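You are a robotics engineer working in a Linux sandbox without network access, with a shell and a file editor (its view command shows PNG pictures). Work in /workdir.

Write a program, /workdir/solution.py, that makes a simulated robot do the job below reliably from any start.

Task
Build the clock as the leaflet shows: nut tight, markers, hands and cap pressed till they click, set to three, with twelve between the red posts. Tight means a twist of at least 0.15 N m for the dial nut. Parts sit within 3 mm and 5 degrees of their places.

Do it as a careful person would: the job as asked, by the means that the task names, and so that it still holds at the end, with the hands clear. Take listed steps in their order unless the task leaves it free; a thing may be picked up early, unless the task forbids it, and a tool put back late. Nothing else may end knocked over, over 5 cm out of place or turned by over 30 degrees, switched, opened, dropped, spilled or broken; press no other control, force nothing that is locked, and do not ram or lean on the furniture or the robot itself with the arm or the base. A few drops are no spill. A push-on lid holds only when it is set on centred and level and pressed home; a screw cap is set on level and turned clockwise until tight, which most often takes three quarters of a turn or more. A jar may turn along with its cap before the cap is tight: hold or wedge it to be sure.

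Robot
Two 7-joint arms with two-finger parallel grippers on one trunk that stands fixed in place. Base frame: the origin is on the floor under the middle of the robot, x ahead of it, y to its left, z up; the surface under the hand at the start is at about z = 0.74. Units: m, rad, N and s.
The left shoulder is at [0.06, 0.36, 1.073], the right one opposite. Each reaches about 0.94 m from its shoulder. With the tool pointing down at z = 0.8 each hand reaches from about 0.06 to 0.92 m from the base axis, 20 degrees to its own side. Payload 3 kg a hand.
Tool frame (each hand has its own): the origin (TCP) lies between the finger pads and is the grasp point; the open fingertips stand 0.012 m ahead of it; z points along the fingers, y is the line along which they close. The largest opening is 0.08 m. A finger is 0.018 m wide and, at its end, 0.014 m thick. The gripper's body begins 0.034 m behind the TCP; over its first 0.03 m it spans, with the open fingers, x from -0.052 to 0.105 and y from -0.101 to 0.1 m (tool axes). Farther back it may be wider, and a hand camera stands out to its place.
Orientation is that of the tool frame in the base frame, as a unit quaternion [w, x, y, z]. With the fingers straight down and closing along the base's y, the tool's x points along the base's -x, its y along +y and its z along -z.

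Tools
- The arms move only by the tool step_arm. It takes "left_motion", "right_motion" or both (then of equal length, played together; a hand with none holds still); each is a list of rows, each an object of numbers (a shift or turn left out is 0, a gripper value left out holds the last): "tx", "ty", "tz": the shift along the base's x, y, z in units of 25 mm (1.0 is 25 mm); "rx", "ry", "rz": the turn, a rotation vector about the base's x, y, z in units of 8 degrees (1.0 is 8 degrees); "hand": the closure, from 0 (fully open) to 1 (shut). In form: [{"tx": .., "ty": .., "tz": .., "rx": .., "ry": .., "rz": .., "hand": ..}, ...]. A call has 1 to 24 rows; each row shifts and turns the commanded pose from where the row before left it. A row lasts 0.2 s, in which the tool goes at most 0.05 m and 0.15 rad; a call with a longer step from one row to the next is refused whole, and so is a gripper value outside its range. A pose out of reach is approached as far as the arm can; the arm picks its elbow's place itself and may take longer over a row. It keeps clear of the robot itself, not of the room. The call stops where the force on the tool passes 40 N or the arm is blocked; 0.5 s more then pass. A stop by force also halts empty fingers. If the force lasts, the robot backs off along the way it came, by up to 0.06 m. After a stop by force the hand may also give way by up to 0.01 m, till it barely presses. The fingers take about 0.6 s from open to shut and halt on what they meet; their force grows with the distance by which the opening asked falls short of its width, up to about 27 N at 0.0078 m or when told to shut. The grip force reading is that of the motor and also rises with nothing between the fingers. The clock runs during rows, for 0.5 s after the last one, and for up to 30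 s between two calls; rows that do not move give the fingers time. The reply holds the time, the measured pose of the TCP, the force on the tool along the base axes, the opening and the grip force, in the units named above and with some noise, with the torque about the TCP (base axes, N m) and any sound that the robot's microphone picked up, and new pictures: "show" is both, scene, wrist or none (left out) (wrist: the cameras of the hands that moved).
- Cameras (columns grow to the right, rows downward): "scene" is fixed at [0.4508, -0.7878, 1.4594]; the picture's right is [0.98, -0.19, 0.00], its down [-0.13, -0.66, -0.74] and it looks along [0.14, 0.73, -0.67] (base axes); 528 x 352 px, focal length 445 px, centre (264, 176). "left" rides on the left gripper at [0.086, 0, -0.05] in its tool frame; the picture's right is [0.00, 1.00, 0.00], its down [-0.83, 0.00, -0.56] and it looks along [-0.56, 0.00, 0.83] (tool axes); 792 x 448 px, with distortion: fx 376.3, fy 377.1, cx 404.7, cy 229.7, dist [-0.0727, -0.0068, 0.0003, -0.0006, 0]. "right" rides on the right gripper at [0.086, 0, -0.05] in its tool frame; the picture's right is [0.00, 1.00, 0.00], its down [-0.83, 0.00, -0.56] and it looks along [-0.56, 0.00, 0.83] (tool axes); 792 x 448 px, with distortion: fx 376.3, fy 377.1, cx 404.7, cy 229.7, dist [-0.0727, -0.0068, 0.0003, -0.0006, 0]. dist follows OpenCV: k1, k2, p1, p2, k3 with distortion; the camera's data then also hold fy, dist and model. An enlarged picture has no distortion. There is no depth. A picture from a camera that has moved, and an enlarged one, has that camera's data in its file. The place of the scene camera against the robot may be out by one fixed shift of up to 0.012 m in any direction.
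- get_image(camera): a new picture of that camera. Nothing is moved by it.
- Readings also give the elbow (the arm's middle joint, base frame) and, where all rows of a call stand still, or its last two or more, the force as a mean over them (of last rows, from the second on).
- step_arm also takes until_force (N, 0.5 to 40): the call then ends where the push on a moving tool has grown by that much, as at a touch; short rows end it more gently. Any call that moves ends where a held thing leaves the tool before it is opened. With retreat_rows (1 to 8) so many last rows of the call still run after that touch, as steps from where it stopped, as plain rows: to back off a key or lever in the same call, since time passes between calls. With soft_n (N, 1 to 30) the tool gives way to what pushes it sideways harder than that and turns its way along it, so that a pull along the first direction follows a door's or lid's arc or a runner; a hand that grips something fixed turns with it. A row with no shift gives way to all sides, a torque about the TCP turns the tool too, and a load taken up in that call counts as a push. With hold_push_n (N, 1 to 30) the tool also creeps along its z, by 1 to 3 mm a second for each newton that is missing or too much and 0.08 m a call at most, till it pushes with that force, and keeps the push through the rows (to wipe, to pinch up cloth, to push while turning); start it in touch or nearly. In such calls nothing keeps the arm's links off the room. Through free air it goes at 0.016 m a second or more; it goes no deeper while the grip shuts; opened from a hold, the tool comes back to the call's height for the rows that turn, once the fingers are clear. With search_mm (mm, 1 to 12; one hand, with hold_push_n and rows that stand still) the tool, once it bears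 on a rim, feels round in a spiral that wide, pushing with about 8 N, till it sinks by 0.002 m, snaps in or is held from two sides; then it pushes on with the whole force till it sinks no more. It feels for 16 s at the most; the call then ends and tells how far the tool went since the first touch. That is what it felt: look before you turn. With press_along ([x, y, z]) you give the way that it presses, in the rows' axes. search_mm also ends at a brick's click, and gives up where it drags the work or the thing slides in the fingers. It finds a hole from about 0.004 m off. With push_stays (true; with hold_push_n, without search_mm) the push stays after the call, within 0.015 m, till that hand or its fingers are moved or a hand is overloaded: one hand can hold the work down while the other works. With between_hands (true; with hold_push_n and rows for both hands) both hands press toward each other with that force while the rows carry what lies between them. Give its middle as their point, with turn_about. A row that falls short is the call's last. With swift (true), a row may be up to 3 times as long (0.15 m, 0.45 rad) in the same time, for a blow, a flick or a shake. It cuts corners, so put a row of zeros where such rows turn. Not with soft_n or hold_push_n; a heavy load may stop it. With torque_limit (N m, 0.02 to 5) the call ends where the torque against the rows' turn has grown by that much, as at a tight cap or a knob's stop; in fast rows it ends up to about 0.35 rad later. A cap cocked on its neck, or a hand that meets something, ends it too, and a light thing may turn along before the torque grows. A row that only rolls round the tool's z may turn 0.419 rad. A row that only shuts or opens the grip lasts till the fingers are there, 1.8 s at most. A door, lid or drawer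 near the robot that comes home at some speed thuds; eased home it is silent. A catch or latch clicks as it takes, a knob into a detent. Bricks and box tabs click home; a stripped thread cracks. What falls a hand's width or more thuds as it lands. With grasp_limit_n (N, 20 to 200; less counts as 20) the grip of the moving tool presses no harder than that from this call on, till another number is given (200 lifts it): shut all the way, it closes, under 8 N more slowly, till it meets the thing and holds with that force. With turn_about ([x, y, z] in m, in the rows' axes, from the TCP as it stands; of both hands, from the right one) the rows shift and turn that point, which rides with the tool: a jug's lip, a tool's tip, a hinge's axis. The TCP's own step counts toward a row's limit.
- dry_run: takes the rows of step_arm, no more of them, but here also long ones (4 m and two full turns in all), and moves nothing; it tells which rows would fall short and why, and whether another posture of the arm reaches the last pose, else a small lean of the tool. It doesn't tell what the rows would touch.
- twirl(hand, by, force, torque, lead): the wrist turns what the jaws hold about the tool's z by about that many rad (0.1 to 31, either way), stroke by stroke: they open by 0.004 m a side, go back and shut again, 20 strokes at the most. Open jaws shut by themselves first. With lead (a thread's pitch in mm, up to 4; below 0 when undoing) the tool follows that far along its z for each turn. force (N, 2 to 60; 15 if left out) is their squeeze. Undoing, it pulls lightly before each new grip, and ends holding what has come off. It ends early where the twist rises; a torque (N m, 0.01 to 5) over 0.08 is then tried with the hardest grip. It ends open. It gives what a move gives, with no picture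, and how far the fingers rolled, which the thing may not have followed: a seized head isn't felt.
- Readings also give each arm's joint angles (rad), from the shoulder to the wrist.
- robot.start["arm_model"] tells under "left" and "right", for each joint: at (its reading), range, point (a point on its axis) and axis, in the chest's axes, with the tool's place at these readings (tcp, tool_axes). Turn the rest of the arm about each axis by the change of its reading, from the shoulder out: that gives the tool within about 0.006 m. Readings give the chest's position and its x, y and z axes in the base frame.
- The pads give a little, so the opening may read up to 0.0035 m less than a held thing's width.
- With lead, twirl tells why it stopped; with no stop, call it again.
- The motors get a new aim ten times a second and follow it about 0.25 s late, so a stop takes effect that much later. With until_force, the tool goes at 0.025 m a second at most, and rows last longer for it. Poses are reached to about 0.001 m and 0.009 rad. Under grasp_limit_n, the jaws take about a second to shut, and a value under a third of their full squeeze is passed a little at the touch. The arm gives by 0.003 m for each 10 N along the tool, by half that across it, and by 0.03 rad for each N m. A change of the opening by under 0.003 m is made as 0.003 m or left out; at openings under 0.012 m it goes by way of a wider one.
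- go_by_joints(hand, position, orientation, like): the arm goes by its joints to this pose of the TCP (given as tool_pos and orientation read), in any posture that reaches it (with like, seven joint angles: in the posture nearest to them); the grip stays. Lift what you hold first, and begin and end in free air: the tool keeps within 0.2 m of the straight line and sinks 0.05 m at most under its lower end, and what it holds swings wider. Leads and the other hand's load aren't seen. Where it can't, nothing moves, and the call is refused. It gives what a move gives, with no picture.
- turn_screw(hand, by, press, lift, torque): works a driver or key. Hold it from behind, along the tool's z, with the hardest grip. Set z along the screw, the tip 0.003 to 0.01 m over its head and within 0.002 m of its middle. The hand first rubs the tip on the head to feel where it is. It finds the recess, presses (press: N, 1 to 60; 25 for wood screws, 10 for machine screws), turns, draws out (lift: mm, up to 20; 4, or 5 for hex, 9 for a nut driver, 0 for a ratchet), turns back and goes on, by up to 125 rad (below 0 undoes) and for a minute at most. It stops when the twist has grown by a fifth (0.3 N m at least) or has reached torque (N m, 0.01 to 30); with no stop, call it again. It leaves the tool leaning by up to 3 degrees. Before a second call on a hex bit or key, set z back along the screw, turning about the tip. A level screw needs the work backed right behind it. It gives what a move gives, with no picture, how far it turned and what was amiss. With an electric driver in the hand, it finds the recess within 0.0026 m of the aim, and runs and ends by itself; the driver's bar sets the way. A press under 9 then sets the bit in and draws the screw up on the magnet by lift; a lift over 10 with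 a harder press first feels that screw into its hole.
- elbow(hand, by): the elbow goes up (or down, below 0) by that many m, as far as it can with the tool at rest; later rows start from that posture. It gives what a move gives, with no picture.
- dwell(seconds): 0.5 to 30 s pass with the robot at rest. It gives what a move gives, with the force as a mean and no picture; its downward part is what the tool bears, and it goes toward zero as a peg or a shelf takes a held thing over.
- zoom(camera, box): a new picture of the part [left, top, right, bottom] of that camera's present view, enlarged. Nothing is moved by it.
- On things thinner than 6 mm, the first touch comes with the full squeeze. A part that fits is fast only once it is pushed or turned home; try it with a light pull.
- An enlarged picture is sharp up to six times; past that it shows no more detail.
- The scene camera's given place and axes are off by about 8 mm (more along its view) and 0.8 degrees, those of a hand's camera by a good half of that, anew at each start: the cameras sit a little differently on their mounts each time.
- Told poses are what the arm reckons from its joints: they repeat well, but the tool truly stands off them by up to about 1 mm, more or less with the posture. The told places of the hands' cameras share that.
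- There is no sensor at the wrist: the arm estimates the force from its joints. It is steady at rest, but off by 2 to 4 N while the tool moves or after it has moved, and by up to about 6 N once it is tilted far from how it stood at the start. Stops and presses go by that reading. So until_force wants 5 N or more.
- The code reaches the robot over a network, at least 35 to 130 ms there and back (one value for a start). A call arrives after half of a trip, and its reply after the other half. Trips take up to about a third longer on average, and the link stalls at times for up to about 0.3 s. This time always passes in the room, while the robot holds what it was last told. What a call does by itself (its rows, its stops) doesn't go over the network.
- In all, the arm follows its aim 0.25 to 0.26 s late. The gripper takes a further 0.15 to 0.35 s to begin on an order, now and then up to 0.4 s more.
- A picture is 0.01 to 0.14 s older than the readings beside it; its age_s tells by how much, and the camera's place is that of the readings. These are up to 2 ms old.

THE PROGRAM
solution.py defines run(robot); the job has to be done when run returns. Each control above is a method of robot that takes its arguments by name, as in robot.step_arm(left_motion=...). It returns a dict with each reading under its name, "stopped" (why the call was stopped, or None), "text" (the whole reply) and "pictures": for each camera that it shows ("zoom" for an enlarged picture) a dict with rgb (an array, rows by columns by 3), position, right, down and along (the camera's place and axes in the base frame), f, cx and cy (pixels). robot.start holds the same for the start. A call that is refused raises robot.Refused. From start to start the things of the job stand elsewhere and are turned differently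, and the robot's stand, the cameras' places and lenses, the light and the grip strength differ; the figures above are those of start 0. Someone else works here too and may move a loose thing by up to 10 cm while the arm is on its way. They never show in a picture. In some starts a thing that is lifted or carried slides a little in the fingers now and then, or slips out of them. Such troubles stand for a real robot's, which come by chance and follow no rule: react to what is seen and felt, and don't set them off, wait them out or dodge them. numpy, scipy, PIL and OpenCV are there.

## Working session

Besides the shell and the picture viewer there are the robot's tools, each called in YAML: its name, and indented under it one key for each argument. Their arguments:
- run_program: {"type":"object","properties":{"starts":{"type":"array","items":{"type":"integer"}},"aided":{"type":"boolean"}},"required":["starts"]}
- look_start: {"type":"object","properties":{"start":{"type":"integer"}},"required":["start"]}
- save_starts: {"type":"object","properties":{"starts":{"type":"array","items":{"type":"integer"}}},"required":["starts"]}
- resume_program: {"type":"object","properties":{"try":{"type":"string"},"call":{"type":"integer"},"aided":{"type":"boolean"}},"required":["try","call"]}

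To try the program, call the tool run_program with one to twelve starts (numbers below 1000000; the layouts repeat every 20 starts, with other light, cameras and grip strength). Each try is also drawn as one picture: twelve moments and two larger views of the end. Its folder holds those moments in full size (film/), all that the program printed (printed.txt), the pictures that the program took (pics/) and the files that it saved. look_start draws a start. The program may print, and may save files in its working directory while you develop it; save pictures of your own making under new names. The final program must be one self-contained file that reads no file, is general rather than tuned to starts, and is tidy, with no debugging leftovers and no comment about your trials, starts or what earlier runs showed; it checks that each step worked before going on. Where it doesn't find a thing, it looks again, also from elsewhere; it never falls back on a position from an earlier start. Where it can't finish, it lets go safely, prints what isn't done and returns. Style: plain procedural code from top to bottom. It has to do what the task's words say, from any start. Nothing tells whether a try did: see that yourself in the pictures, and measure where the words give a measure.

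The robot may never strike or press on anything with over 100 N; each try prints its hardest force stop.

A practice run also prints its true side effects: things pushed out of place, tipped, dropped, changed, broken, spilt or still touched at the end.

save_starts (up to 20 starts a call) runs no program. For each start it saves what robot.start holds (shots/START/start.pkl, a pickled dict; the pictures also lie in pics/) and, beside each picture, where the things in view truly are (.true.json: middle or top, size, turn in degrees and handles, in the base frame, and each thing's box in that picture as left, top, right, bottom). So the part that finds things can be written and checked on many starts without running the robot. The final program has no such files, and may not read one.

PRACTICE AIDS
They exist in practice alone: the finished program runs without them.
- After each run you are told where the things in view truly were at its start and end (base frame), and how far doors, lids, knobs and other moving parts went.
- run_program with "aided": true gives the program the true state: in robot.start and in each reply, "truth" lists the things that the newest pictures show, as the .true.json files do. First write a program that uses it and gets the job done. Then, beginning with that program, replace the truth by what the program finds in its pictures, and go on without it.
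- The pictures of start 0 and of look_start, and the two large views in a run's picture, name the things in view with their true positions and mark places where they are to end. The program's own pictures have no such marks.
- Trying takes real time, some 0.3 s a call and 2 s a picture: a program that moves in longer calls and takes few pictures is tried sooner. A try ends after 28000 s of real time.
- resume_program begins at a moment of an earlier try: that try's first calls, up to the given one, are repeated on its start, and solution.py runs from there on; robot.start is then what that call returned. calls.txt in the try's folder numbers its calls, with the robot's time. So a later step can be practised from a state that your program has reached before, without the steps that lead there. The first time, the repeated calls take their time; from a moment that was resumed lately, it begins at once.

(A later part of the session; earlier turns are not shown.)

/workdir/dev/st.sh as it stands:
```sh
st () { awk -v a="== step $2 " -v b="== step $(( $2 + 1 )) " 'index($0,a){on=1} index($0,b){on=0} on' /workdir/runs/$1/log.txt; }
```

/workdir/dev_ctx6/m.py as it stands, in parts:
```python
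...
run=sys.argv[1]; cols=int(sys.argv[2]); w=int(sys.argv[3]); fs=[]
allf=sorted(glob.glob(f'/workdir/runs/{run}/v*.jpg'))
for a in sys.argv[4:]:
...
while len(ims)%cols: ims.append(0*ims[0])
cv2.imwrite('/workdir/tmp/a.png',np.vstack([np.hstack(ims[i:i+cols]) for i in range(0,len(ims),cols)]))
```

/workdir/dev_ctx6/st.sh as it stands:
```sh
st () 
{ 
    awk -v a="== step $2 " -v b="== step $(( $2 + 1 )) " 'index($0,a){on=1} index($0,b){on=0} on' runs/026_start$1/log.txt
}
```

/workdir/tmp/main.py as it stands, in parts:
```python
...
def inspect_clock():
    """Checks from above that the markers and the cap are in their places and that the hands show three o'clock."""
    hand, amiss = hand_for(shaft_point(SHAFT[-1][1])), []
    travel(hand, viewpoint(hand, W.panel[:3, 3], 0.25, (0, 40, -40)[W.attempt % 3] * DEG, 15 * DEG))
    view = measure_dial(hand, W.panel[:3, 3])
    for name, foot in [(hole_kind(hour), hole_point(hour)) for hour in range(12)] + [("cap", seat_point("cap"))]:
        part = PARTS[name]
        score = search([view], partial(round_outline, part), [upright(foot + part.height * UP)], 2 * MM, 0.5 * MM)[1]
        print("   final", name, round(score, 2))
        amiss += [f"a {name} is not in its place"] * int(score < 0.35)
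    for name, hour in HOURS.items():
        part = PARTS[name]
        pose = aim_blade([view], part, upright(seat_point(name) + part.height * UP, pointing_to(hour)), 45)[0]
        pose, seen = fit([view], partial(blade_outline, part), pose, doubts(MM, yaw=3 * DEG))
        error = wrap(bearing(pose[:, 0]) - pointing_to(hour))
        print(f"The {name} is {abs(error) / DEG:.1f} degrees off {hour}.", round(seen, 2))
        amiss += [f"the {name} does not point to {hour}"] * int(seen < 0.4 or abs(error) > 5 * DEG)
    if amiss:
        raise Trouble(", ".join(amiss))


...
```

run_program:
  starts: [55,56,57,58,70,61,64,65,67,73]

```text
start 55: the program ran to its end; ended at 1244 s after 857 calls; force stops 0; side effects: none; picture: runs/040_start55/film.png
truly, at the start (base frame, m): clock cradle middle [0.603, -0.171, 0.772], turned 88.0 degrees; clock movement middle [0.477, -0.346, 0.779], turned -90.0 degrees; rubber washer middle [0.622, 0.212, 0.758], turned -86.0 degrees; poured panel middle [0.638, -0.405, 0.792], turned -90.0 degrees; brass washer middle [0.626, 0.158, 0.757], turned -86.0 degrees; dial nut middle [0.63, 0.103, 0.753], turned -86.0 degrees; large marker middle [0.468, 0.201, 0.761], turned -86.0 degrees; small marker middle [0.512, 0.204, 0.761], turned -86.0 degrees; small marker middle [0.515, 0.158, 0.761], turned -86.0 degrees; large marker middle [0.471, 0.155, 0.761], turned -86.0 degrees; small marker middle [0.518, 0.112, 0.761], turned -86.0 degrees; small marker middle [0.521, 0.066, 0.761], turned -86.0 degrees; large marker middle [0.474, 0.109, 0.761], turned -86.0 degrees; small marker middle [0.555, 0.207, 0.761], turned -86.0 degrees; small marker middle [0.559, 0.161, 0.761], turned -86.0 degrees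; large marker middle [0.477, 0.063, 0.761], turned -86.0 degrees
truly, at the end (base frame, m): clock cradle middle [0.603, -0.171, 0.772], turned 88.0 degrees; clock movement middle [0.593, -0.171, 0.804], turned 87.0 degrees; rubber washer middle [0.603, -0.171, 0.792], turned -88.0 degrees; poured panel middle [0.603, -0.171, 0.797], turned -92.0 degrees; brass washer middle [0.603, -0.172, 0.801], turned -82.0 degrees; dial nut middle [0.603, -0.171, 0.807], turned -109.0 degrees; large marker middle [0.676, -0.174, 0.802], turned -85.0 degrees; small marker middle [0.642, -0.109, 0.802], turned -82.0 degrees; small marker middle [0.539, -0.205, 0.802], turned -83.0 degrees; large marker middle [0.606, -0.098, 0.802], turned -86.0 degrees; small marker middle [0.564, -0.233, 0.802], turned -84.0 degrees; small marker middle [0.637, -0.236, 0.802], turned -86.0 degrees; large marker middle [0.53, -0.168, 0.802], turned -86.0 degrees; small marker middle [0.665, -0.21, 0.802], turned -85.0 degrees; small marker middle [0.668, -0.137, 0.802], turned -86.0 degrees; large marker middle [0.6, -0.244, 0.802], turned -85.0 degrees
last look at the clock: the minute hand does not point to 12
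last look at the clock: the minute hand does not point to 12
last look at the clock: the minute hand does not point to 12
last look at the clock: the minute hand does not point to 12
last look at the clock: the minute hand does not point to 12
last look at the clock: the minute hand does not point to 12
GAVE UP last look at the clock

start 56: the program ran to its end; ended at 1172 s after 810 calls; force stops 0; side effects: none; picture: runs/040_start56/film.png
truly, at the start (base frame, m): clock cradle middle [0.523, -0.06, 0.772], turned -171.0 degrees; clock movement middle [0.442, -0.298, 0.779], turned -100.0 degrees; rubber washer middle [0.56, 0.264, 0.758], turned -90.0 degrees; poured panel middle [0.59, -0.385, 0.792], turned -100.0 degrees; brass washer middle [0.56, 0.21, 0.757], turned -90.0 degrees; dial nut middle [0.56, 0.155, 0.753], turned -90.0 degrees; large marker middle [0.405, 0.264, 0.761], turned -90.0 degrees; small marker middle [0.449, 0.264, 0.761], turned -90.0 degrees; small marker middle [0.449, 0.218, 0.761], turned -90.0 degrees; large marker middle [0.405, 0.218, 0.761], turned -90.0 degrees; small marker middle [0.449, 0.172, 0.761], turned -90.0 degrees; small marker middle [0.449, 0.126, 0.761], turned -90.0 degrees; large marker middle [0.405, 0.172, 0.761], turned -90.0 degrees; small marker middle [0.493, 0.264, 0.761], turned -90.0 degrees; small marker middle [0.493, 0.218, 0.761], turned -90.0 degrees; large marker middle [0.405, 0.126, 0.761], turned -90.0 degrees
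truly, at the end (base frame, m): clock cradle middle [0.52, -0.061, 0.772], turned -171.0 degrees; rubber washer middle [0.521, -0.062, 0.792], turned -93.0 degrees; poured panel middle [0.52, -0.061, 0.797], turned -81.0 degrees; brass washer middle [0.521, -0.061, 0.801], turned -90.0 degrees; dial nut middle [0.52, -0.062, 0.807], turned -82.0 degrees; large marker middle [0.532, -0.133, 0.802], turned -90.0 degrees; small marker middle [0.495, -0.13, 0.802], turned -90.0 degrees; small marker middle [0.464, -0.107, 0.802], turned -90.0 degrees; large marker middle [0.592, -0.049, 0.802], turned -90.0 degrees; small marker middle [0.474, -0.005, 0.802], turned -90.0 degrees; small marker middle [0.452, -0.035, 0.802], turned -45.0 degrees; large marker middle [0.448, -0.073, 0.802], turned -90.0 degrees; small marker middle [0.567, -0.118, 0.802], turned -89.0 degrees; small marker middle [0.589, -0.087, 0.802], turned -90.0 degrees; large marker middle [0.509, 0.011, 0.802], turned -60.0 degrees; small marker middle [0.577, -0.015, 0.802], turned -90.0 degrees
movement: the movement could not be gripped

start 57: the program ran to its end; ended at 1101 s after 803 calls; force stops 2, the hardest at 40 N; side effects: none; picture: runs/040_start57/film.png
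truly, at the start (base frame, m): clock cradle middle [0.627, 0.01, 0.772], turned -89.0 degrees; clock movement middle [0.462, -0.237, 0.779], turned -77.0 degrees; rubber washer middle [0.61, 0.314, 0.758], turned -90.0 degrees; poured panel middle [0.632, -0.258, 0.792], turned -77.0 degrees; brass washer middle [0.61, 0.26, 0.757], turned -90.0 degrees; dial nut middle [0.61, 0.205, 0.753], turned -90.0 degrees; large marker middle [0.455, 0.314, 0.761], turned -90.0 degrees; small marker middle [0.499, 0.314, 0.761], turned -90.0 degrees; small marker middle [0.499, 0.268, 0.761], turned -90.0 degrees; large marker middle [0.455, 0.268, 0.761], turned -90.0 degrees; small marker middle [0.499, 0.222, 0.761], turned -90.0 degrees; small marker middle [0.499, 0.176, 0.761], turned -90.0 degrees; large marker middle [0.455, 0.222, 0.761], turned -90.0 degrees; small marker middle [0.543, 0.314, 0.761], turned -90.0 degrees; small marker middle [0.543, 0.268, 0.761], turned -90.0 degrees; large marker middle [0.455, 0.176, 0.761], turned -90.0 degrees
truly, at the end (base frame, m): clock cradle middle [0.626, 0.01, 0.772], turned -89.0 degrees; clock movement middle [0.635, 0.009, 0.804], turned -89.0 degrees; rubber washer middle [0.625, 0.01, 0.792], turned -93.0 degrees; poured panel middle [0.626, 0.01, 0.797], turned -89.0 degrees; brass washer middle [0.626, 0.01, 0.801], turned 35.0 degrees; dial nut middle [0.625, 0.009, 0.807], turned -65.0 degrees; large marker middle [0.627, -0.063, 0.802], turned -90.0 degrees; small marker middle [0.562, 0.046, 0.802], turned -90.0 degrees; small marker middle [0.563, -0.027, 0.802], turned -91.0 degrees; large marker middle [0.699, 0.011, 0.802], turned -90.0 degrees; small marker middle [0.59, -0.054, 0.802], turned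 -90.0 degrees; small marker middle [0.689, -0.026, 0.802], turned -90.0 degrees; large marker middle [0.625, 0.083, 0.802], turned -90.0 degrees; small marker middle [0.663, -0.053, 0.802], turned -90.0 degrees; small marker middle [0.661, 0.074, 0.802], turned -91.0 degrees; large marker middle [0.553, 0.009, 0.802], turned -90.0 degrees

start 58: the program ran to its end; ended at 1115 s after 815 calls; force stops 1, the hardest at 40 N; side effects: none; picture: runs/040_start58/film.png
truly, at the start (base frame, m): clock cradle middle [0.572, -0.077, 0.772], turned 103.0 degrees; clock movement middle [0.439, -0.326, 0.779], turned -21.0 degrees; rubber washer middle [0.622, 0.247, 0.758], turned -91.0 degrees; poured panel middle [0.632, -0.341, 0.792], turned -81.0 degrees; brass washer middle [0.621, 0.193, 0.757], turned -91.0 degrees; dial nut middle [0.62, 0.138, 0.753], turned -91.0 degrees; large marker middle [0.467, 0.25, 0.761], turned -91.0 degrees; small marker middle [0.511, 0.249, 0.761], turned -91.0 degrees; small marker middle [0.51, 0.203, 0.761], turned -91.0 degrees; large marker middle [0.466, 0.204, 0.761], turned -91.0 degrees; small marker middle [0.509, 0.157, 0.761], turned -91.0 degrees; small marker middle [0.508, 0.111, 0.761], turned -91.0 degrees; large marker middle [0.465, 0.158, 0.761], turned -91.0 degrees; small marker middle [0.555, 0.248, 0.761], turned -91.0 degrees; small marker middle [0.554, 0.202, 0.761], turned -91.0 degrees; large marker middle [0.464, 0.112, 0.761], turned -91.0 degrees
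truly, at the end (base frame, m): clock cradle middle [0.572, -0.077, 0.772], turned 103.0 degrees; rubber washer middle [0.574, -0.077, 0.792], turned -118.0 degrees; poured panel middle [0.573, -0.077, 0.797], turned -77.0 degrees; brass washer middle [0.573, -0.077, 0.801], turned -91.0 degrees; dial nut middle [0.573, -0.077, 0.807], turned -83.0 degrees; large marker middle [0.644, -0.06, 0.802], turned -91.0 degrees; small marker middle [0.523, -0.024, 0.802], turned -90.0 degrees; small marker middle [0.52, -0.127, 0.802], turned -91.0 degrees; large marker middle [0.59, -0.148, 0.802], turned -91.0 degrees; small marker middle [0.626, -0.026, 0.802], turned -91.0 degrees; small marker middle [0.594, -0.007, 0.802], turned -56.0 degrees; large marker middle [0.556, -0.006, 0.802], turned -91.0 degrees; small marker middle [0.623, -0.13, 0.802], turned -91.0 degrees; small marker middle [0.552, -0.147, 0.802], turned -91.0 degrees; large marker middle [0.502, -0.094, 0.802], turned -76.0 degrees; small marker middle [0.643, -0.097, 0.802], turned -90.0 degrees
rubber washer: the rubber washer slipped out of the fingers
last look at the clock: the hour hand does not point to 3
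last look at the clock: the hour hand does not point to 3
last look at the clock: the hour hand does not point to 3
last look at the clock: the hour hand does not point to 3
last look at the clock: the hour hand does not point to 3
last look at the clock: the hour hand does not point to 3
GAVE UP last look at the clock

start 70: the program ran to its end; ended at 1065 s after 742 calls; force stops 0; side effects: none; picture: runs/040_start70/film.png
truly, at the start (base frame, m): clock cradle middle [0.512, -0.118, 0.772], turned 91.0 degrees; clock movement middle [0.336, -0.294, 0.779], turned -50.0 degrees; rubber washer middle [0.54, 0.207, 0.758], turned -97.0 degrees; poured panel middle [0.532, -0.365, 0.792], turned -92.0 degrees; brass washer middle [0.534, 0.153, 0.757], turned -97.0 degrees; dial nut middle [0.544, 0.098, 0.753], turned 121.0 degrees; large marker middle [0.386, 0.225, 0.761], turned -97.0 degrees; small marker middle [0.43, 0.22, 0.761], turned -97.0 degrees; small marker middle [0.425, 0.174, 0.761], turned -97.0 degrees; large marker middle [0.381, 0.179, 0.761], turned -97.0 degrees; small marker middle [0.419, 0.129, 0.761], turned -97.0 degrees; small marker middle [0.414, 0.083, 0.761], turned -97.0 degrees; large marker middle [0.376, 0.134, 0.761], turned -97.0 degrees; small marker middle [0.474, 0.215, 0.761], turned -97.0 degrees; small marker middle [0.469, 0.169, 0.761], turned -97.0 degrees; large marker middle [0.37, 0.088, 0.761], turned -97.0 degrees
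truly, at the end (base frame, m): clock cradle middle [0.512, -0.119, 0.772], turned 91.0 degrees; rubber washer middle [0.512, -0.118, 0.792], turned -101.0 degrees; poured panel middle [0.511, -0.119, 0.797], turned -88.0 degrees; brass washer middle [0.511, -0.119, 0.801], turned -97.0 degrees; dial nut middle [0.512, -0.119, 0.807], turned 94.0 degrees; large marker middle [0.438, -0.121, 0.802], turned -97.0 degrees; small marker middle [0.449, -0.157, 0.802], turned -97.0 degrees; small marker middle [0.447, -0.084, 0.802], turned -97.0 degrees; large marker middle [0.584, -0.117, 0.802], turned -97.0 degrees; small marker middle [0.473, -0.057, 0.802], turned -97.0 degrees; small marker middle [0.573, -0.081, 0.802], turned -67.0 degrees; large marker middle [0.513, -0.192, 0.802], turned -97.0 degrees; small marker middle [0.576, -0.154, 0.802], turned -97.0 degrees; small marker middle [0.55, -0.181, 0.802], turned -97.0 degrees; large marker middle [0.509, -0.046, 0.802], turned -97.0 degrees; small marker middle [0.546, -0.055, 0.802], turned -96.0 degrees

start 61: the program ran to its end; ended at 1236 s after 829 calls; force stops 0; side effects: none; picture: runs/040_start61/film.png
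truly, at the start (base frame, m): clock cradle middle [0.484, -0.016, 0.772], turned 10.0 degrees; clock movement middle [0.415, -0.238, 0.779], turned -87.0 degrees; rubber washer middle [0.548, 0.3, 0.758], turned -91.0 degrees; poured panel middle [0.586, -0.303, 0.792], turned -86.0 degrees; brass washer middle [0.547, 0.246, 0.757], turned -91.0 degrees; dial nut middle [0.546, 0.191, 0.753], turned -91.0 degrees; large marker middle [0.393, 0.303, 0.761], turned -91.0 degrees; small marker middle [0.437, 0.302, 0.761], turned -91.0 degrees; small marker middle [0.436, 0.256, 0.761], turned -91.0 degrees; large marker middle [0.392, 0.257, 0.761], turned -91.0 degrees; small marker middle [0.436, 0.21, 0.761], turned -91.0 degrees; small marker middle [0.435, 0.164, 0.761], turned -91.0 degrees; large marker middle [0.392, 0.211, 0.761], turned -91.0 degrees; small marker middle [0.481, 0.301, 0.761], turned -91.0 degrees; small marker middle [0.48, 0.255, 0.761], turned -91.0 degrees; large marker middle [0.391, 0.165, 0.761], turned -91.0 degrees
truly, at the end (base frame, m): clock cradle middle [0.48, -0.018, 0.772], turned 10.0 degrees; clock movement middle [0.478, -0.008, 0.804], turned 10.0 degrees; rubber washer middle [0.48, -0.018, 0.792], turned -94.0 degrees; poured panel middle [0.48, -0.017, 0.797], turned -80.0 degrees; brass washer middle [0.48, -0.017, 0.801], turned -91.0 degrees; dial nut middle [0.48, -0.018, 0.807], turned -160.0 degrees; large marker middle [0.493, -0.089, 0.802], turned -91.0 degrees; small marker middle [0.505, 0.052, 0.802], turned -91.0 degrees; small marker middle [0.425, -0.065, 0.802], turned -90.0 degrees; large marker middle [0.552, -0.004, 0.802], turned -91.0 degrees; small marker middle [0.411, 0.007, 0.802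], turned -92.0 degrees; small marker middle [0.433, 0.038, 0.802], turned -46.0 degrees; large marker middle [0.408, -0.03, 0.802], turned -91.0 degrees; small marker middle [0.456, -0.086, 0.802], turned -91.0 degrees; small marker middle [0.528, -0.072, 0.803], turned -92.0 degrees; large marker middle [0.467, 0.055, 0.802], turned -61.0 degrees
last look at the clock: a small marker is not in its place, a large marker is not in its place
last look at the clock: a small marker is not in its place, a small marker is not in its place
last look at the clock: a small marker is not in its place, a small marker is not in its place
last look at the clock: a small marker is not in its place, a large marker is not in its place
last look at the clock: a small marker is not in its place
last look at the clock: a small marker is not in its place, a small marker is not in its place
GAVE UP last look at the clock

start 64: the program ran to its end; ended at 1369 s after 1020 calls; force stops 0; side effects: none; picture: runs/040_start64/film.png
truly, at the start (base frame, m): clock cradle middle [0.678, -0.002, 0.772], turned -9.0 degrees; clock movement middle [0.453, -0.184, 0.776], turned 49.0 degrees; rubber washer middle [0.66, 0.314, 0.758], turned -90.0 degrees; poured panel middle [0.685, -0.246, 0.792], turned -88.0 degrees; brass washer middle [0.66, 0.26, 0.757], turned -90.0 degrees; dial nut middle [0.66, 0.205, 0.753], turned -90.0 degrees; large marker middle [0.505, 0.314, 0.761], turned -90.0 degrees; small marker middle [0.549, 0.314, 0.761], turned -90.0 degrees; small marker middle [0.549, 0.268, 0.761], turned -90.0 degrees; large marker middle [0.505, 0.268, 0.761], turned -90.0 degrees; small marker middle [0.549, 0.222, 0.761], turned -90.0 degrees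; small marker middle [0.549, 0.176, 0.761], turned -90.0 degrees; large marker middle [0.505, 0.222, 0.761], turned -90.0 degrees; small marker middle [0.593, 0.314, 0.761], turned -90.0 degrees; small marker middle [0.593, 0.268, 0.761], turned -90.0 degrees; large marker middle [0.505, 0.176, 0.761], turned -90.0 degrees
truly, at the end (base frame, m): clock cradle middle [0.676, -0.002, 0.772], turned -9.0 degrees; clock movement middle [0.678, 0.008, 0.804], turned -10.0 degrees; rubber washer middle [0.676, -0.001, 0.792], turned -92.0 degrees; poured panel middle [0.676, -0.002, 0.797], turned -99.0 degrees; brass washer middle [0.676, -0.002, 0.801], turned -89.0 degrees; dial nut middle [0.676, -0.002, 0.807], turned -142.0 degrees; large marker middle [0.687, 0.07, 0.802], turned -91.0 degrees; small marker middle [0.607, -0.028, 0.802], turned -90.0 degrees; small marker middle [0.744, 0.025, 0.802], turned -81.0 degrees; large marker middle [0.664, -0.074, 0.802], turned -90.0 degrees; small marker middle [0.649, 0.066, 0.802], turned -90.0 degrees; small marker middle [0.619, 0.044, 0.802], turned -83.0 degrees; large marker middle [0.748, -0.013, 0.802], turned -24.0 degrees; small marker middle [0.732, -0.048, 0.802], turned -90.0 degrees; small marker middle [0.721, 0.055, 0.802], turned -90.0 degrees; large marker middle [0.604, 0.009, 0.803], turned -91.0 degrees
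large marker 1: the large marker slipped out of the fingers
small marker 8: the small marker does not go on
last look at the clock: the minute hand does not point to 12
last look at the clock: the minute hand does not point to 12
last look at the clock: the minute hand does not point to 12
last look at the clock: the minute hand does not point to 12
last look at the clock: the minute hand does not point to 12
last look at the clock: the minute hand does not point to 12
GAVE UP last look at the clock

start 65: the program ran to its end; ended at 1207 s after 874 calls; force stops 0; side effects: none; picture: runs/040_start65/film.png
truly, at the start (base frame, m): clock cradle middle [0.682, -0.064, 0.772], turned 100.0 degrees; clock movement middle [0.457, -0.304, 0.777], turned 18.0 degrees; rubber washer middle [0.651, 0.261, 0.758], turned -89.0 degrees; poured panel middle [0.682, -0.353, 0.792], turned -87.0 degrees; brass washer middle [0.652, 0.207, 0.757], turned -89.0 degrees; dial nut middle [0.654, 0.152, 0.753], turned -89.0 degrees; large marker middle [0.496, 0.257, 0.761], turned -89.0 degrees; small marker middle [0.54, 0.258, 0.761], turned -89.0 degrees; small marker middle [0.541, 0.212, 0.761], turned -89.0 degrees; large marker middle [0.497, 0.211, 0.761], turned -89.0 degrees; small marker middle [0.542, 0.166, 0.761], turned -89.0 degrees; small marker middle [0.543, 0.12, 0.761], turned -89.0 degrees; large marker middle [0.498, 0.165, 0.761], turned -89.0 degrees; small marker middle [0.584, 0.259, 0.761], turned -89.0 degrees; small marker middle [0.585, 0.213, 0.761], turned -89.0 degrees; large marker middle [0.499, 0.119, 0.761], turned -89.0 degrees
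truly, at the end (base frame, m): clock cradle middle [0.683, -0.064, 0.772], turned 100.0 degrees; clock movement middle [0.673, -0.066, 0.804], turned 99.0 degrees; rubber washer middle [0.683, -0.064, 0.792], turned -91.0 degrees; poured panel middle [0.683, -0.064, 0.797], turned -80.0 degrees; brass washer middle [0.683, -0.064, 0.801], turned -95.0 degrees; dial nut middle [0.683, -0.064, 0.807], turned -116.0 degrees; large marker middle [0.671, 0.008, 0.802], turned -92.0 degrees; small marker middle [0.636, -0.008, 0.802], turned -88.0 degrees; small marker middle [0.658, -0.132, 0.802], turned -88.0 degrees; large marker middle [0.755, -0.051, 0.802], turned -88.0 degrees; small marker middle [0.739, -0.017, 0.802], turned -75.0 degrees; small marker middle [0.627, -0.11, 0.802], turned -74.0 degrees; large marker middle [0.696, -0.135, 0.802], turned -89.0 degrees; small marker middle [0.708, 0.005, 0.802], turned -88.0 degrees; small marker middle [0.73, -0.12, 0.802], turned -89.0 degrees; large marker middle [0.611, -0.076, 0.802], turned -88.0 degrees
minute hand: the minute hand slipped out of the fingers

start 67: the program ran to its end; ended at 2369 s after 1579 calls; force stops 0; side effects: none; picture: runs/040_start67/film.png
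truly, at the start (base frame, m): clock cradle middle [0.57, -0.125, 0.772], turned -85.0 degrees; clock movement middle [0.432, -0.5, 0.77], turned -105.0 degrees; rubber washer middle [0.608, 0.214, 0.758], turned -90.0 degrees; poured panel middle [0.632, -0.362, 0.792], turned -91.0 degrees; brass washer middle [0.608, 0.16, 0.757], turned -90.0 degrees; dial nut middle [0.616, 0.118, 0.753], turned 17.0 degrees; large marker middle [0.453, 0.213, 0.761], turned -90.0 degrees; small marker middle [0.497, 0.213, 0.761], turned -90.0 degrees; small marker middle [0.497, 0.167, 0.761], turned -90.0 degrees; large marker middle [0.453, 0.167, 0.761], turned -90.0 degrees; small marker middle [0.497, 0.121, 0.761], turned -90.0 degrees; small marker middle [0.497, 0.075, 0.761], turned -90.0 degrees; large marker middle [0.453, 0.121, 0.761], turned -90.0 degrees; small marker middle [0.541, 0.213, 0.761], turned -90.0 degrees; small marker middle [0.541, 0.167, 0.761], turned -90.0 degrees; large marker middle [0.453, 0.075, 0.761], turned -90.0 degrees
truly, at the end (base frame, m): clock cradle middle [0.567, -0.124, 0.772], turned -84.0 degrees; clock movement middle [0.576, -0.123, 0.804], turned -85.0 degrees; rubber washer middle [0.567, -0.124, 0.792], turned -92.0 degrees; poured panel middle [0.566, -0.124, 0.797], turned -84.0 degrees; brass washer middle [0.566, -0.124, 0.801], turned -88.0 degrees; dial nut middle [0.567, -0.124, 0.807], turned -4.0 degrees; large marker middle [0.573, -0.196, 0.802], turned -101.0 degrees; small marker middle [0.633, -0.154, 0.802], turned -89.0 degrees; small marker middle [0.5, -0.093, 0.802], turned -94.0 degrees; large marker middle [0.639, -0.117, 0.802], turned -89.0 degrees; small marker middle [0.524, -0.064,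 0.802], turned -90.0 degrees; small marker middle [0.507, -0.166, 0.802], turned -59.0 degrees; large marker middle [0.493, -0.13, 0.803], turned -88.0 degrees; small marker middle [0.609, -0.183, 0.802], turned -89.0 degrees; small marker middle [0.536, -0.19, 0.802], turned -89.0 degrees; large marker middle [0.559, -0.051, 0.802], turned -75.0 degrees
rubber washer: the rubber washer slipped out of the fingers
minute hand: the minute hand is not in its place
minute hand: the minute hand was not found
minute hand: the minute hand was not found
minute hand: the minute hand was not found
minute hand: the minute hand was not found
minute hand: the minute hand was not found
GAVE UP minute hand

start 73: the program ran to its end; ended at 1408 s after 988 calls; force stops 1, the hardest at 40 N; side effects: none; picture: runs/040_start73/film.png
truly, at the start (base frame, m): clock cradle middle [0.585, -0.086, 0.772], turned -89.0 degrees; clock movement middle [0.442, -0.317, 0.779], turned -46.0 degrees; rubber washer middle [0.61, 0.214, 0.758], turned -90.0 degrees; poured panel middle [0.63, -0.365, 0.792], turned -90.0 degrees; brass washer middle [0.61, 0.16, 0.757], turned -90.0 degrees; dial nut middle [0.625, 0.101, 0.753], turned 153.0 degrees; large marker middle [0.455, 0.214, 0.761], turned -90.0 degrees; small marker middle [0.499, 0.214, 0.761], turned -90.0 degrees; small marker middle [0.499, 0.168, 0.761], turned -90.0 degrees; large marker middle [0.455, 0.168, 0.761], turned -90.0 degrees; small marker middle [0.499, 0.122, 0.761], turned -90.0 degrees; small marker middle [0.499, 0.076, 0.761], turned -90.0 degrees; large marker middle [0.455, 0.122, 0.761], turned -90.0 degrees; small marker middle [0.543, 0.214, 0.761], turned -90.0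 degrees; small marker middle [0.543, 0.168, 0.761], turned -90.0 degrees; large marker middle [0.455, 0.076, 0.761], turned -90.0 degrees
truly, at the end (base frame, m): clock cradle middle [0.584, -0.087, 0.772], turned -90.0 degrees; rubber washer middle [0.584, -0.087, 0.792], turned -93.0 degrees; poured panel middle [0.584, -0.087, 0.797], turned -90.0 degrees; brass washer middle [0.584, -0.087, 0.801], turned -93.0 degrees; dial nut middle [0.584, -0.087, 0.807], turned 96.0 degrees; large marker middle [0.657, -0.087, 0.802], turned -90.0 degrees; small marker middle [0.521, -0.05, 0.802], turned -90.0 degrees; small marker middle [0.647, -0.123, 0.802], turned -91.0 degrees; large marker middle [0.584, -0.014, 0.802], turned -93.0 degrees; small marker middle [0.547, -0.024, 0.802], turned -90.0 degrees; small marker middle [0.548, -0.15, 0.802], turned -46.0 degrees; large marker middle [0.511, -0.087, 0.802], turned -91.0 degrees; small marker middle [0.647, -0.05, 0.802], turned -91.0 degrees; small marker middle [0.62, -0.15, 0.802], turned -91.0 degrees; large marker middle [0.584, -0.16, 0.802], turned -91.0 degrees; small marker middle [0.521, -0.123, 0.802], turned -90.0 degrees
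dial nut: the dial nut could not be gripped
hour hand: the hour hand slipped out of the fingers
last look at the clock: the minute hand does not point to 12
last look at the clock: the minute hand does not point to 12
last look at the clock: the minute hand does not point to 12
last look at the clock: the minute hand does not point to 12
last look at the clock: the minute hand does not point to 12
last look at the clock: the minute hand does not point to 12
GAVE UP last look at the clock
```

```bash
cd /workdir; for s in 55 56 57 58 70 61 64 65 67 73; do echo "--- $s"; grep -E "degrees off" runs/040_start$s/log.txt | tr '\n' ' ' | sed 's/The //g; s/hand is //g; s/degrees off//g'| cut -c1-330; echo; grep "final" runs/040_start$s/log.txt | head -26 | awk '{printf "%s ", $NF}'; echo; done; for s in 55 58 61 64 73 67; do ls runs/040_start$s/v*.jpg | tail -1; done
```

```text
--- 55
hour 0.2  3. 1.0 minute 7.5  12. 1.0 hour 0.3  3. 1.0 minute 7.6  12. 1.0 hour 0.1  3. 1.0 minute 7.6  12. 0.98 hour 0.2  3. 1.0 minute 7.4  12. 1.0 hour 0.3  3. 1.0 minute 7.6  12. 1.0 hour 0.2  3. 1.0 minute 7.6  12. 0.98 

0.95 0.95 0.93 0.92 0.96 0.97 0.66 0.97 0.95 0.91 0.96 0.93 0.83 0.87 0.96 0.94 0.88 0.96 0.97 0.93 0.8 0.87 0.93 0.97 0.93 0.81 
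--- 56
hour 0.3  3. 1.0 minute 0.2  12. 1.0 

0.81 0.92 0.93 0.85 0.94 0.93 0.86 0.93 0.91 0.91 0.92 0.91 0.79 
--- 57
hour 1.3  3. 1.0 minute 0.2  12. 0.79 

0.79 0.97 0.95 0.91 0.94 0.92 0.96 0.95 0.94 0.94 0.96 0.97 0.82 
--- 58
hour 13.2  3. 1.0 minute 4.8  12. 1.0 hour 13.1  3. 1.0 minute 4.6  12. 1.0 hour 13.3  3. 1.0 minute 4.6  12. 0.88 hour 13.2  3. 1.0 minute 4.8  12. 1.0 hour 13.0  3. 1.0 minute 4.6  12. 1.0 hour 13.2  3. 1.0 minute 4.6  12. 0.88 

0.94 0.95 0.95 0.94 0.97 0.98 0.95 0.98 0.97 0.9 0.96 0.94 0.85 0.93 0.98 0.91 0.93 0.97 0.98 0.92 0.97 0.95 0.92 0.97 0.94 0.85 
--- 70
hour 0.6  3. 1.0 minute 1.1  12. 0.71 

0.94 0.95 0.92 0.91 0.95 0.96 0.87 0.94 0.94 0.87 0.96 0.92 0.85 
--- 61
hour 1.3  3. 0.71 minute 1.2  12. 0.67 hour 0.0  3. 0.96 minute 1.2  12. 0.75 hour 0.2  3. 1.0 minute 1.5  12. 0.71 hour 0.1  3. 0.96 minute 1.5  12. 0.6 hour 0.1  3. 0.96 minute 1.2  12. 0.73 hour 0.2  3. 1.0 minute 2.1  12. 1.0 

0.87 0.95 0.92 0.93 0.94 0.92 0.92 0.94 0.0 0.0 0.96 0.94 0.8 0.84 0.96 0.93 0.92 0.98 0.85 0.9 0.94 0.96 0.4 0.0 0.18 0.84 
--- 64
hour 0.5  3. 0.94 minute 6.7  12. 0.92 hour 0.3  3. 1.0 minute 6.5  12. 1.0 hour 0.7  3. 0.98 minute 6.7  12. 0.92 hour 0.5  3. 0.94 minute 6.8  12. 0.88 hour 0.3  3. 1.0 minute 6.5  12. 1.0 hour 0.7  3. 0.96 minute 6.6  12. 0.92 

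0.91 0.95 0.92 0.91 0.92 0.89 0.89 0.95 0.97 0.92 0.8 0.95 0.8 0.93 0.97 0.92 0.86 0.95 0.95 0.88 0.92 0.97 0.91 0.95 0.95 0.83 
--- 65
hour 0.6  3. 1.0 minute 1.6  12. 1.0 

0.94 0.95 0.96 0.96 0.98 0.98 0.95 0.98 0.97 0.91 0.95 0.94 0.87 
--- 67


--- 73
hour 0.3  3. 1.0 minute 8.0  12. 0.74 hour 0.2  3. 1.0 minute 7.8  12. 0.81 hour 0.1  3. 1.0 minute 7.4  12. 0.94 hour 0.4  3. 1.0 minute 7.9  12. 0.76 hour 0.2  3. 1.0 minute 7.9  12. 0.75 hour 0.1  3. 1.0 minute 7.1  12. 0.62 

0.55 0.98 0.97 0.91 0.96 0.93 0.97 0.97 0.95 0.95 0.98 0.98 0.85 0.81 0.73 0.92 0.94 0.97 0.93 0.91 0.99 0.96 0.93 0.98 0.98 0.87 
runs/040_start55/v0854.jpg
runs/040_start58/v0809.jpg
runs/040_start61/v0823.jpg
runs/040_start64/v1017.jpg
runs/040_start73/v0982.jpg
runs/040_start67/v1575.jpg
```

```bash
cd /workdir; . dev/st.sh; f() { st 040_start$1 $2 | grep -vE "step_arm [0-9]+  |go_by|'hand'|   part|dial" | cut -c1-150; }; f 55 20; f 55 21; f 58 19; f 58 20; f 58 21; f 64 20; f 64 21; f 73 20; f 73 21
```

```text
== step 20 minute hand call 739 real 714 elbow y 0.38
  #758 t1124 step_arm 6 {'until_force': 6.0} l [694.7 175.6 761.6] F[ 0. -0.  2.] w23.8 
   grip [ 0.19 -0.    4.83] -87 False
   held -1.09 [-0.46  0.25  4.82] 0.4 0.64
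   held -1.09 [-0.46  0.23  4.81] 0.3 0.67
   shaft [-0.42 -0.58 -0.57] 0.88 0.73
  #771 t1138 step_arm 12 {'until_force': 6.0} l [ 603.1 -171.4  846.1] F[-0. -1.  1.] w13.0 stopped in row 6 (left hand): the force on the tool change
   down [ 0.31 -0.09 10.96]
  #772 t1142 step_arm 8 {'hold_push_n': 8, 'press_along': [0, 0, -1], 'search_mm': 2.5} l [ 602.2 -170.7  834.7] F[-0. -1.  2.] w13.0 the left tool we
   down [-0.59  0.61 -0.44]
   down [-0.59  0.61 -0.44]
  #773 t1144 step_arm 8 {'hold_push_n': 20, 'press_along': [0, 0, -1]} l [ 602.8 -171.3  833.5] F[-6.  5. 21.] w13.0 heard: snap
   pushed 1
== step 21 cap call 776 real 751 elbow y 0.38
  #789 t1165 step_arm 7 {'until_force': 6.0} l [632.8  57.5 761.8] F[0. 0. 2.] w23.0 
   grip [-0.29 -0.    4.55] 0 False
   held -0.37 [-0.51  0.13  4.57] 0.0 0.96
   held -0.41 [-0.53  0.21  4.57] 0.0 0.93
   shaft [ 0.09 -0.57 -0.14] 0.52 0.66
  #802 t1180 step_arm 6 {'until_force': 6.0} l [ 603.3 -171.6  844.1] F[-0. -0.  3.] w10.8 stopped in row 6 (left hand): the force on the tool changed
   down [ 0.48 -0.41  0.2 ]
  #803 t1182 step_arm 8 {'hold_push_n': 20, 'press_along': [0, 0, -1]} l [ 603.7 -171.9  843.6] F[-5.  4. 21.] w10.8 
   pushed 0
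   sits [ 0.01 -0.54  0.49] 0.0 0.64 0.85 1.0
  #812 t1194 step_arm 20 {'until_force': 6.0} l [ 603.6 -170.4  854.5] F[-1. -0.  1.] w0.0 stopped in row 19 (left hand): the force on the tool change
  #813 t1196 step_arm 8 {'hold_push_n': 28, 'press_along': [0, 0, -1]} l [ 604.3 -170.7  853.3] F[-9.  8. 28.] w0.0 heard: snap, snap
   top press [ 1.17 -0.5   1.97] 1
== step 19 hour hand call 665 real 620 elbow y 0.33
  #686 t962 step_arm 6 {'until_force': 6.0} r [ 459.1 -396.   761.8] F[ 1. -1.  2.] w23.6 
   grip [0.35 0.   5.22] -81 False
   held -0.98 [-0.23 -0.07  5.22] 0.4 0.62
   held -0.97 [-0.23 -0.06  5.23] 0.9 0.63
   shaft [ 0.43 -0.52 -0.2 ] 0.75 0.56
  #700 t982 step_arm 18 {'until_force': 6.0} r [573.2 -77.  826.8] F[ 1. -1.  2.] w12.4  stopped in row 18 (right hand): the force on the tool changed
   down [ 0.48  0.18 -0.04]
  #701 t984 step_arm 8 {'hold_push_n': 20, 'press_along': [0, 0, -1]} r [573.1 -76.7 825.2] F[-5. -5. 20.] w12.4 heard: snap 
   pushed 1
== step 20 minute hand call 704 real 653 elbow y 0.41
  #722 t1011 step_arm 6 {'until_force': 6.0} l [669.9 189.5 761.6] F[ 1. -2. -0.] w24.5 
   grip [0.2  0.   5.01] -39 False
   held -1.26 [-0.55 -0.01  5.02] -6.4 0.74
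   held -1.29 [-0.58 -0.04  5.02] -1.9 0.62
   shaft [ 0.4  -0.42 -0.31] 0.81 0.77
  #738 t1030 step_arm 12 {'until_force': 6.0} l [573.  -77.5 834.9] F[-0. -2.  0.] w12.7  stopped in row 12 (left hand): the force on the tool changed
   down [-0.69 -0.22 -0.33]
  #739 t1032 step_arm 8 {'hold_push_n': 20, 'press_along': [0, 0, -1]} l [572.9 -77.2 833.7] F[-6.  5. 20.] w12.7 heard: snap 
   pushed 1
== step 21 cap call 742 real 689 elbow y 0.36
  #753 t1049 step_arm 7 {'until_force': 6.0} l [619.8  91.6 761.5] F[-0. -3. -1.] w22.9 
   grip [0.3  0.   4.45] -75 False
   held -0.53 [-0.02 -0.02  4.46] 0.0 0.81
   held -0.54 [-0.02 -0.02  4.45] 0.0 0.59
   SLID? [-0.03 -0.05  0.12] 0 0.52
   SLID? [-0.04 -0.36  0.14] 19 0.58
   shaft [ 0.28 -0.41  0.04] 0.61 0.79
  #766 t1062 step_arm 6 {'until_force': 6.0} l [573.7 -77.5 843.6] F[ 1. -1. -0.] w10.5  stopped in row 6 (left hand): the force on the tool changed b
   down [ 0.33 -0.13 -0.06]
  #767 t1064 step_arm 8 {'hold_push_n': 20, 'press_along': [0, 0, -1]} l [573.6 -77.2 842.5] F[-6.  4. 19.] w10.5 heard: snap 
   pushed 1
== step 20 minute hand call 858 real 802 elbow y 0.37
  #890 t1215 step_arm 6 {'until_force': 6.0} l [713.1 265.  762.2] F[0. 1. 1.] w24.5 
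   grip [-0.34 -0.01  5.16] -36 False
   held -0.4 [-0.58  0.35  5.16] -0.1 0.71
   held -0.39 [-0.57  0.34  5.16] -0.1 0.66
   shaft [ 0.35 -0.31 -0.45] 0.83 0.67
  #904 t1233 step_arm 12 {'until_force': 6.0} l [676.4  -2.6 835.6] F[-0.  1.  4.] w13.3 
   down [ 0.34  0.24 -0.24]
  #905 t1235 step_arm 8 {'hold_push_n': 20, 'press_along': [0, 0, -1]} l [676.5  -3.  833.4] F[-4.  5. 20.] w13.3 
   pushed 0
   sits [-0.04  0.1   1.73] 4.1 0.56 0.71 0.81
  #918 t1252 step_arm 11 {'until_force': 6.0} l [675.7  -2.2 838.7] F[-0.  0.  1.] w23.2 
  #920 t1254 step_arm 1 {'torque_limit': 0.25} l [675.9  -2.2 838.8] F[-0.  2.  1.] w13.0 
   sits [-0.04  0.15  1.73] 3.3 0.46 0.73 0.77
  #933 t1270 step_arm 11 {'until_force': 6.0} l [675.1  -1.4 838.6] F[ 2. -1.  0.] w22.0 
  #935 t1272 step_arm 1 {'torque_limit': 0.25} l [675.4  -1.4 838.7] F[2. 0. 1.] w12.7 
   sits [0.   0.21 1.31] -0.0 0.46 0.72 0.71
  #946 t1287 step_arm 20 {'until_force': 6.0} l [675.6  -2.1 843.2] F[2. 0. 1.] w5.6 stopped in row 20 (left hand): the force on the tool changed by a
  #947 t1289 step_arm 8 {'hold_push_n': 30, 'press_along': [0, 0, -1]} l [675.8  -2.5 841.8] F[-9.  9. 30.] w5.9 heard: snap
   top press [ 0.93 -0.73 -0.89] 1
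== step 21 cap call 949 real 874 elbow y 0.37
  #960 t1305 step_arm 7 {'until_force': 6.0} l [678.7 147.6 761.6] F[1. 0. 0.] w21.7 
   grip [ 0.11 -0.01  4.26] -90 False
   held -0.53 [-0.2   0.09  4.27] 0.0 0.85
   held -0.51 [-0.19  0.11  4.27] 0.0 0.96
   shaft [ 0.51 -0.21 -0.74] 0.83 0.76
  #974 t1320 step_arm 6 {'until_force': 6.0} l [675.8  -2.5 843.4] F[0. 0. 3.] w10.9 
   down [ 0.28 -0.39 -0.56]
  #975 t1322 step_arm 8 {'hold_push_n': 20, 'press_along': [0, 0, -1]} l [675.9  -2.5 841.9] F[-5.  4. 20.] w10.9 heard: snap
   pushed 1
== step 20 minute hand call 833 real 805 elbow y 0.39
  #854 t1246 step_arm 6 {'until_force': 6.0} l [679.5 173.3 761.7] F[ 2.  0. -0.] w23.6 
   grip [ 0.19 -0.01  4.86] -90 False
   held -1.07 [-0.46 -0.12  4.85] 0.9 0.72
   held -1.05 [-0.44 -0.11  4.85] 0.9 0.67
   shaft [-0.44 -0.01 -0.35] 0.96 0.8
  #868 t1265 step_arm 12 {'until_force': 6.0} l [584.  -87.4 834.7] F[3. 1. 1.] w13.1  stopped in row 12 (left hand): the force on the tool changed by
   down [ 0.83 -0.24 -0.32]
  #869 t1267 step_arm 8 {'hold_push_n': 20, 'press_along': [0, 0, -1]} l [584.7 -87.5 833.6] F[-2.  6. 20.] w13.1 
   pushed 0
   sits [ 0.06 -0.39  1.08] -2.5 0.45 0.72 0.48
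   sits [-0.02  0.01  1.32] 5.2 0.56 0.79 0.58
  #884 t1285 step_arm 10 {'until_force': 6.0} l [584.  -87.6 837.2] F[ 2.  2. -1.] w23.2 
  #886 t1287 step_arm 1 {'torque_limit': 0.25} l [584.1 -87.5 837.1] F[2. 1. 0.] w12.9 
   sits [-0.13 -0.64  0.39] -7.7 0.44 0.69 0.39
   sits [-0.44 -0.04  1.19] -2.7 0.56 0.78 0.66
  #901 t1305 step_arm 20 {'until_force': 6.0} l [584.5 -88.2 843.3] F[4. 2. 0.] w6.1  stopped in row 19 (left hand): the force on the tool changed by 
  #902 t1307 step_arm 8 {'hold_push_n': 30, 'press_along': [0, 0, -1]} l [585.3 -89.3 842.1] F[-4.  8. 30.] w6.5 heard: snap 
   top press [ 1.22 -1.51 -0.07] 1
== step 21 cap call 904 real 863 elbow y 0.39
  #915 t1323 step_arm 7 {'until_force': 6.0} l [609.5  58.4 761.2] F[2. 1. 1.] w22.0 
   grip [ 0.52 -0.01  4.26] -90 False
   held -0.25 [ 0.37 -0.11  4.27] 0.0 0.5
   SLID? [-0.11 -0.    0.24] 0 0.54
   SLID? [-0.13 -0.07  0.26] 13 0.81
   held -0.02 [-0.65 -0.09  4.64] 0.0 0.77
   shaft [-0.69  0.12 -0.17] 0.89 0.76
  #929 t1339 step_arm 6 {'until_force': 6.0} l [582.  -87.5 844.6] F[2. 2. 3.] w11.0  stopped in row 6 (left hand): the force on the tool changed by a
   down [ 0.18 -0.27  1.07]
  #930 t1341 step_arm 8 {'hold_push_n': 20, 'press_along': [0, 0, -1]} l [582.5 -87.8 842.9] F[-3.  8. 21.] w11.0 
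   pushed 0
   sits [ 0.13 -0.79 -0.17] 0.0 0.81 0.79 1.0
  #940 t1355 step_arm 20 {'until_force': 6.0} l [583.9 -87.5 854.5] F[2. 1. 1.] w0.0  stopped in row 18 (left hand): the force on the tool changed by 
  #941 t1357 step_arm 8 {'hold_push_n': 28, 'press_along': [0, 0, -1]} l [584.2 -87.9 853.2] F[-6.  9. 28.] w0.0 heard: snap 
   top press [ 0.41 -0.63  2.03] 1
```

```bash
cd /workdir; cat > dev/m2.py <<'E'
import sys,cv2,numpy as np,glob
# m2.py cols width RUN:n ...   (n may be 'last' or a-b)
cols=int(sys.argv[1]); w=int(sys.argv[2]); fs=[]
for a in sys.argv[3:]:
    run,ns=a.split(':'); allf=sorted(glob.glob(f'/workdir/runs/{run}/v*.jpg'))
    for n in ns.split(','):
        if n=='last': fs.append((run,allf[-1])); continue
        lo,hi=(n.split('-')+[n])[:2]
        fs+=[(run,f) for f in allf if int(lo)<=int(f[-8:-4])<=int(hi)]
h=int(w*.5657); ims=[cv2.putText(cv2.resize(cv2.imread(f),(w,h),interpolation=cv2.INTER_AREA),r[-7:],(w-110,18),0,.6,(0,255,0),2) for r,f in fs]
while len(ims)%cols: ims.append(0*ims[0])
cv2.imwrite('/workdir/tmp/a.png',np.vstack([np.hstack(ims[i:i+cols]) for i in range(0,len(ims),cols)]))
E
python3 dev/m2.py 3 640 040_start55:765-770,last 040_start58:692-699,730-737,last
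```

```text
(no output)
```

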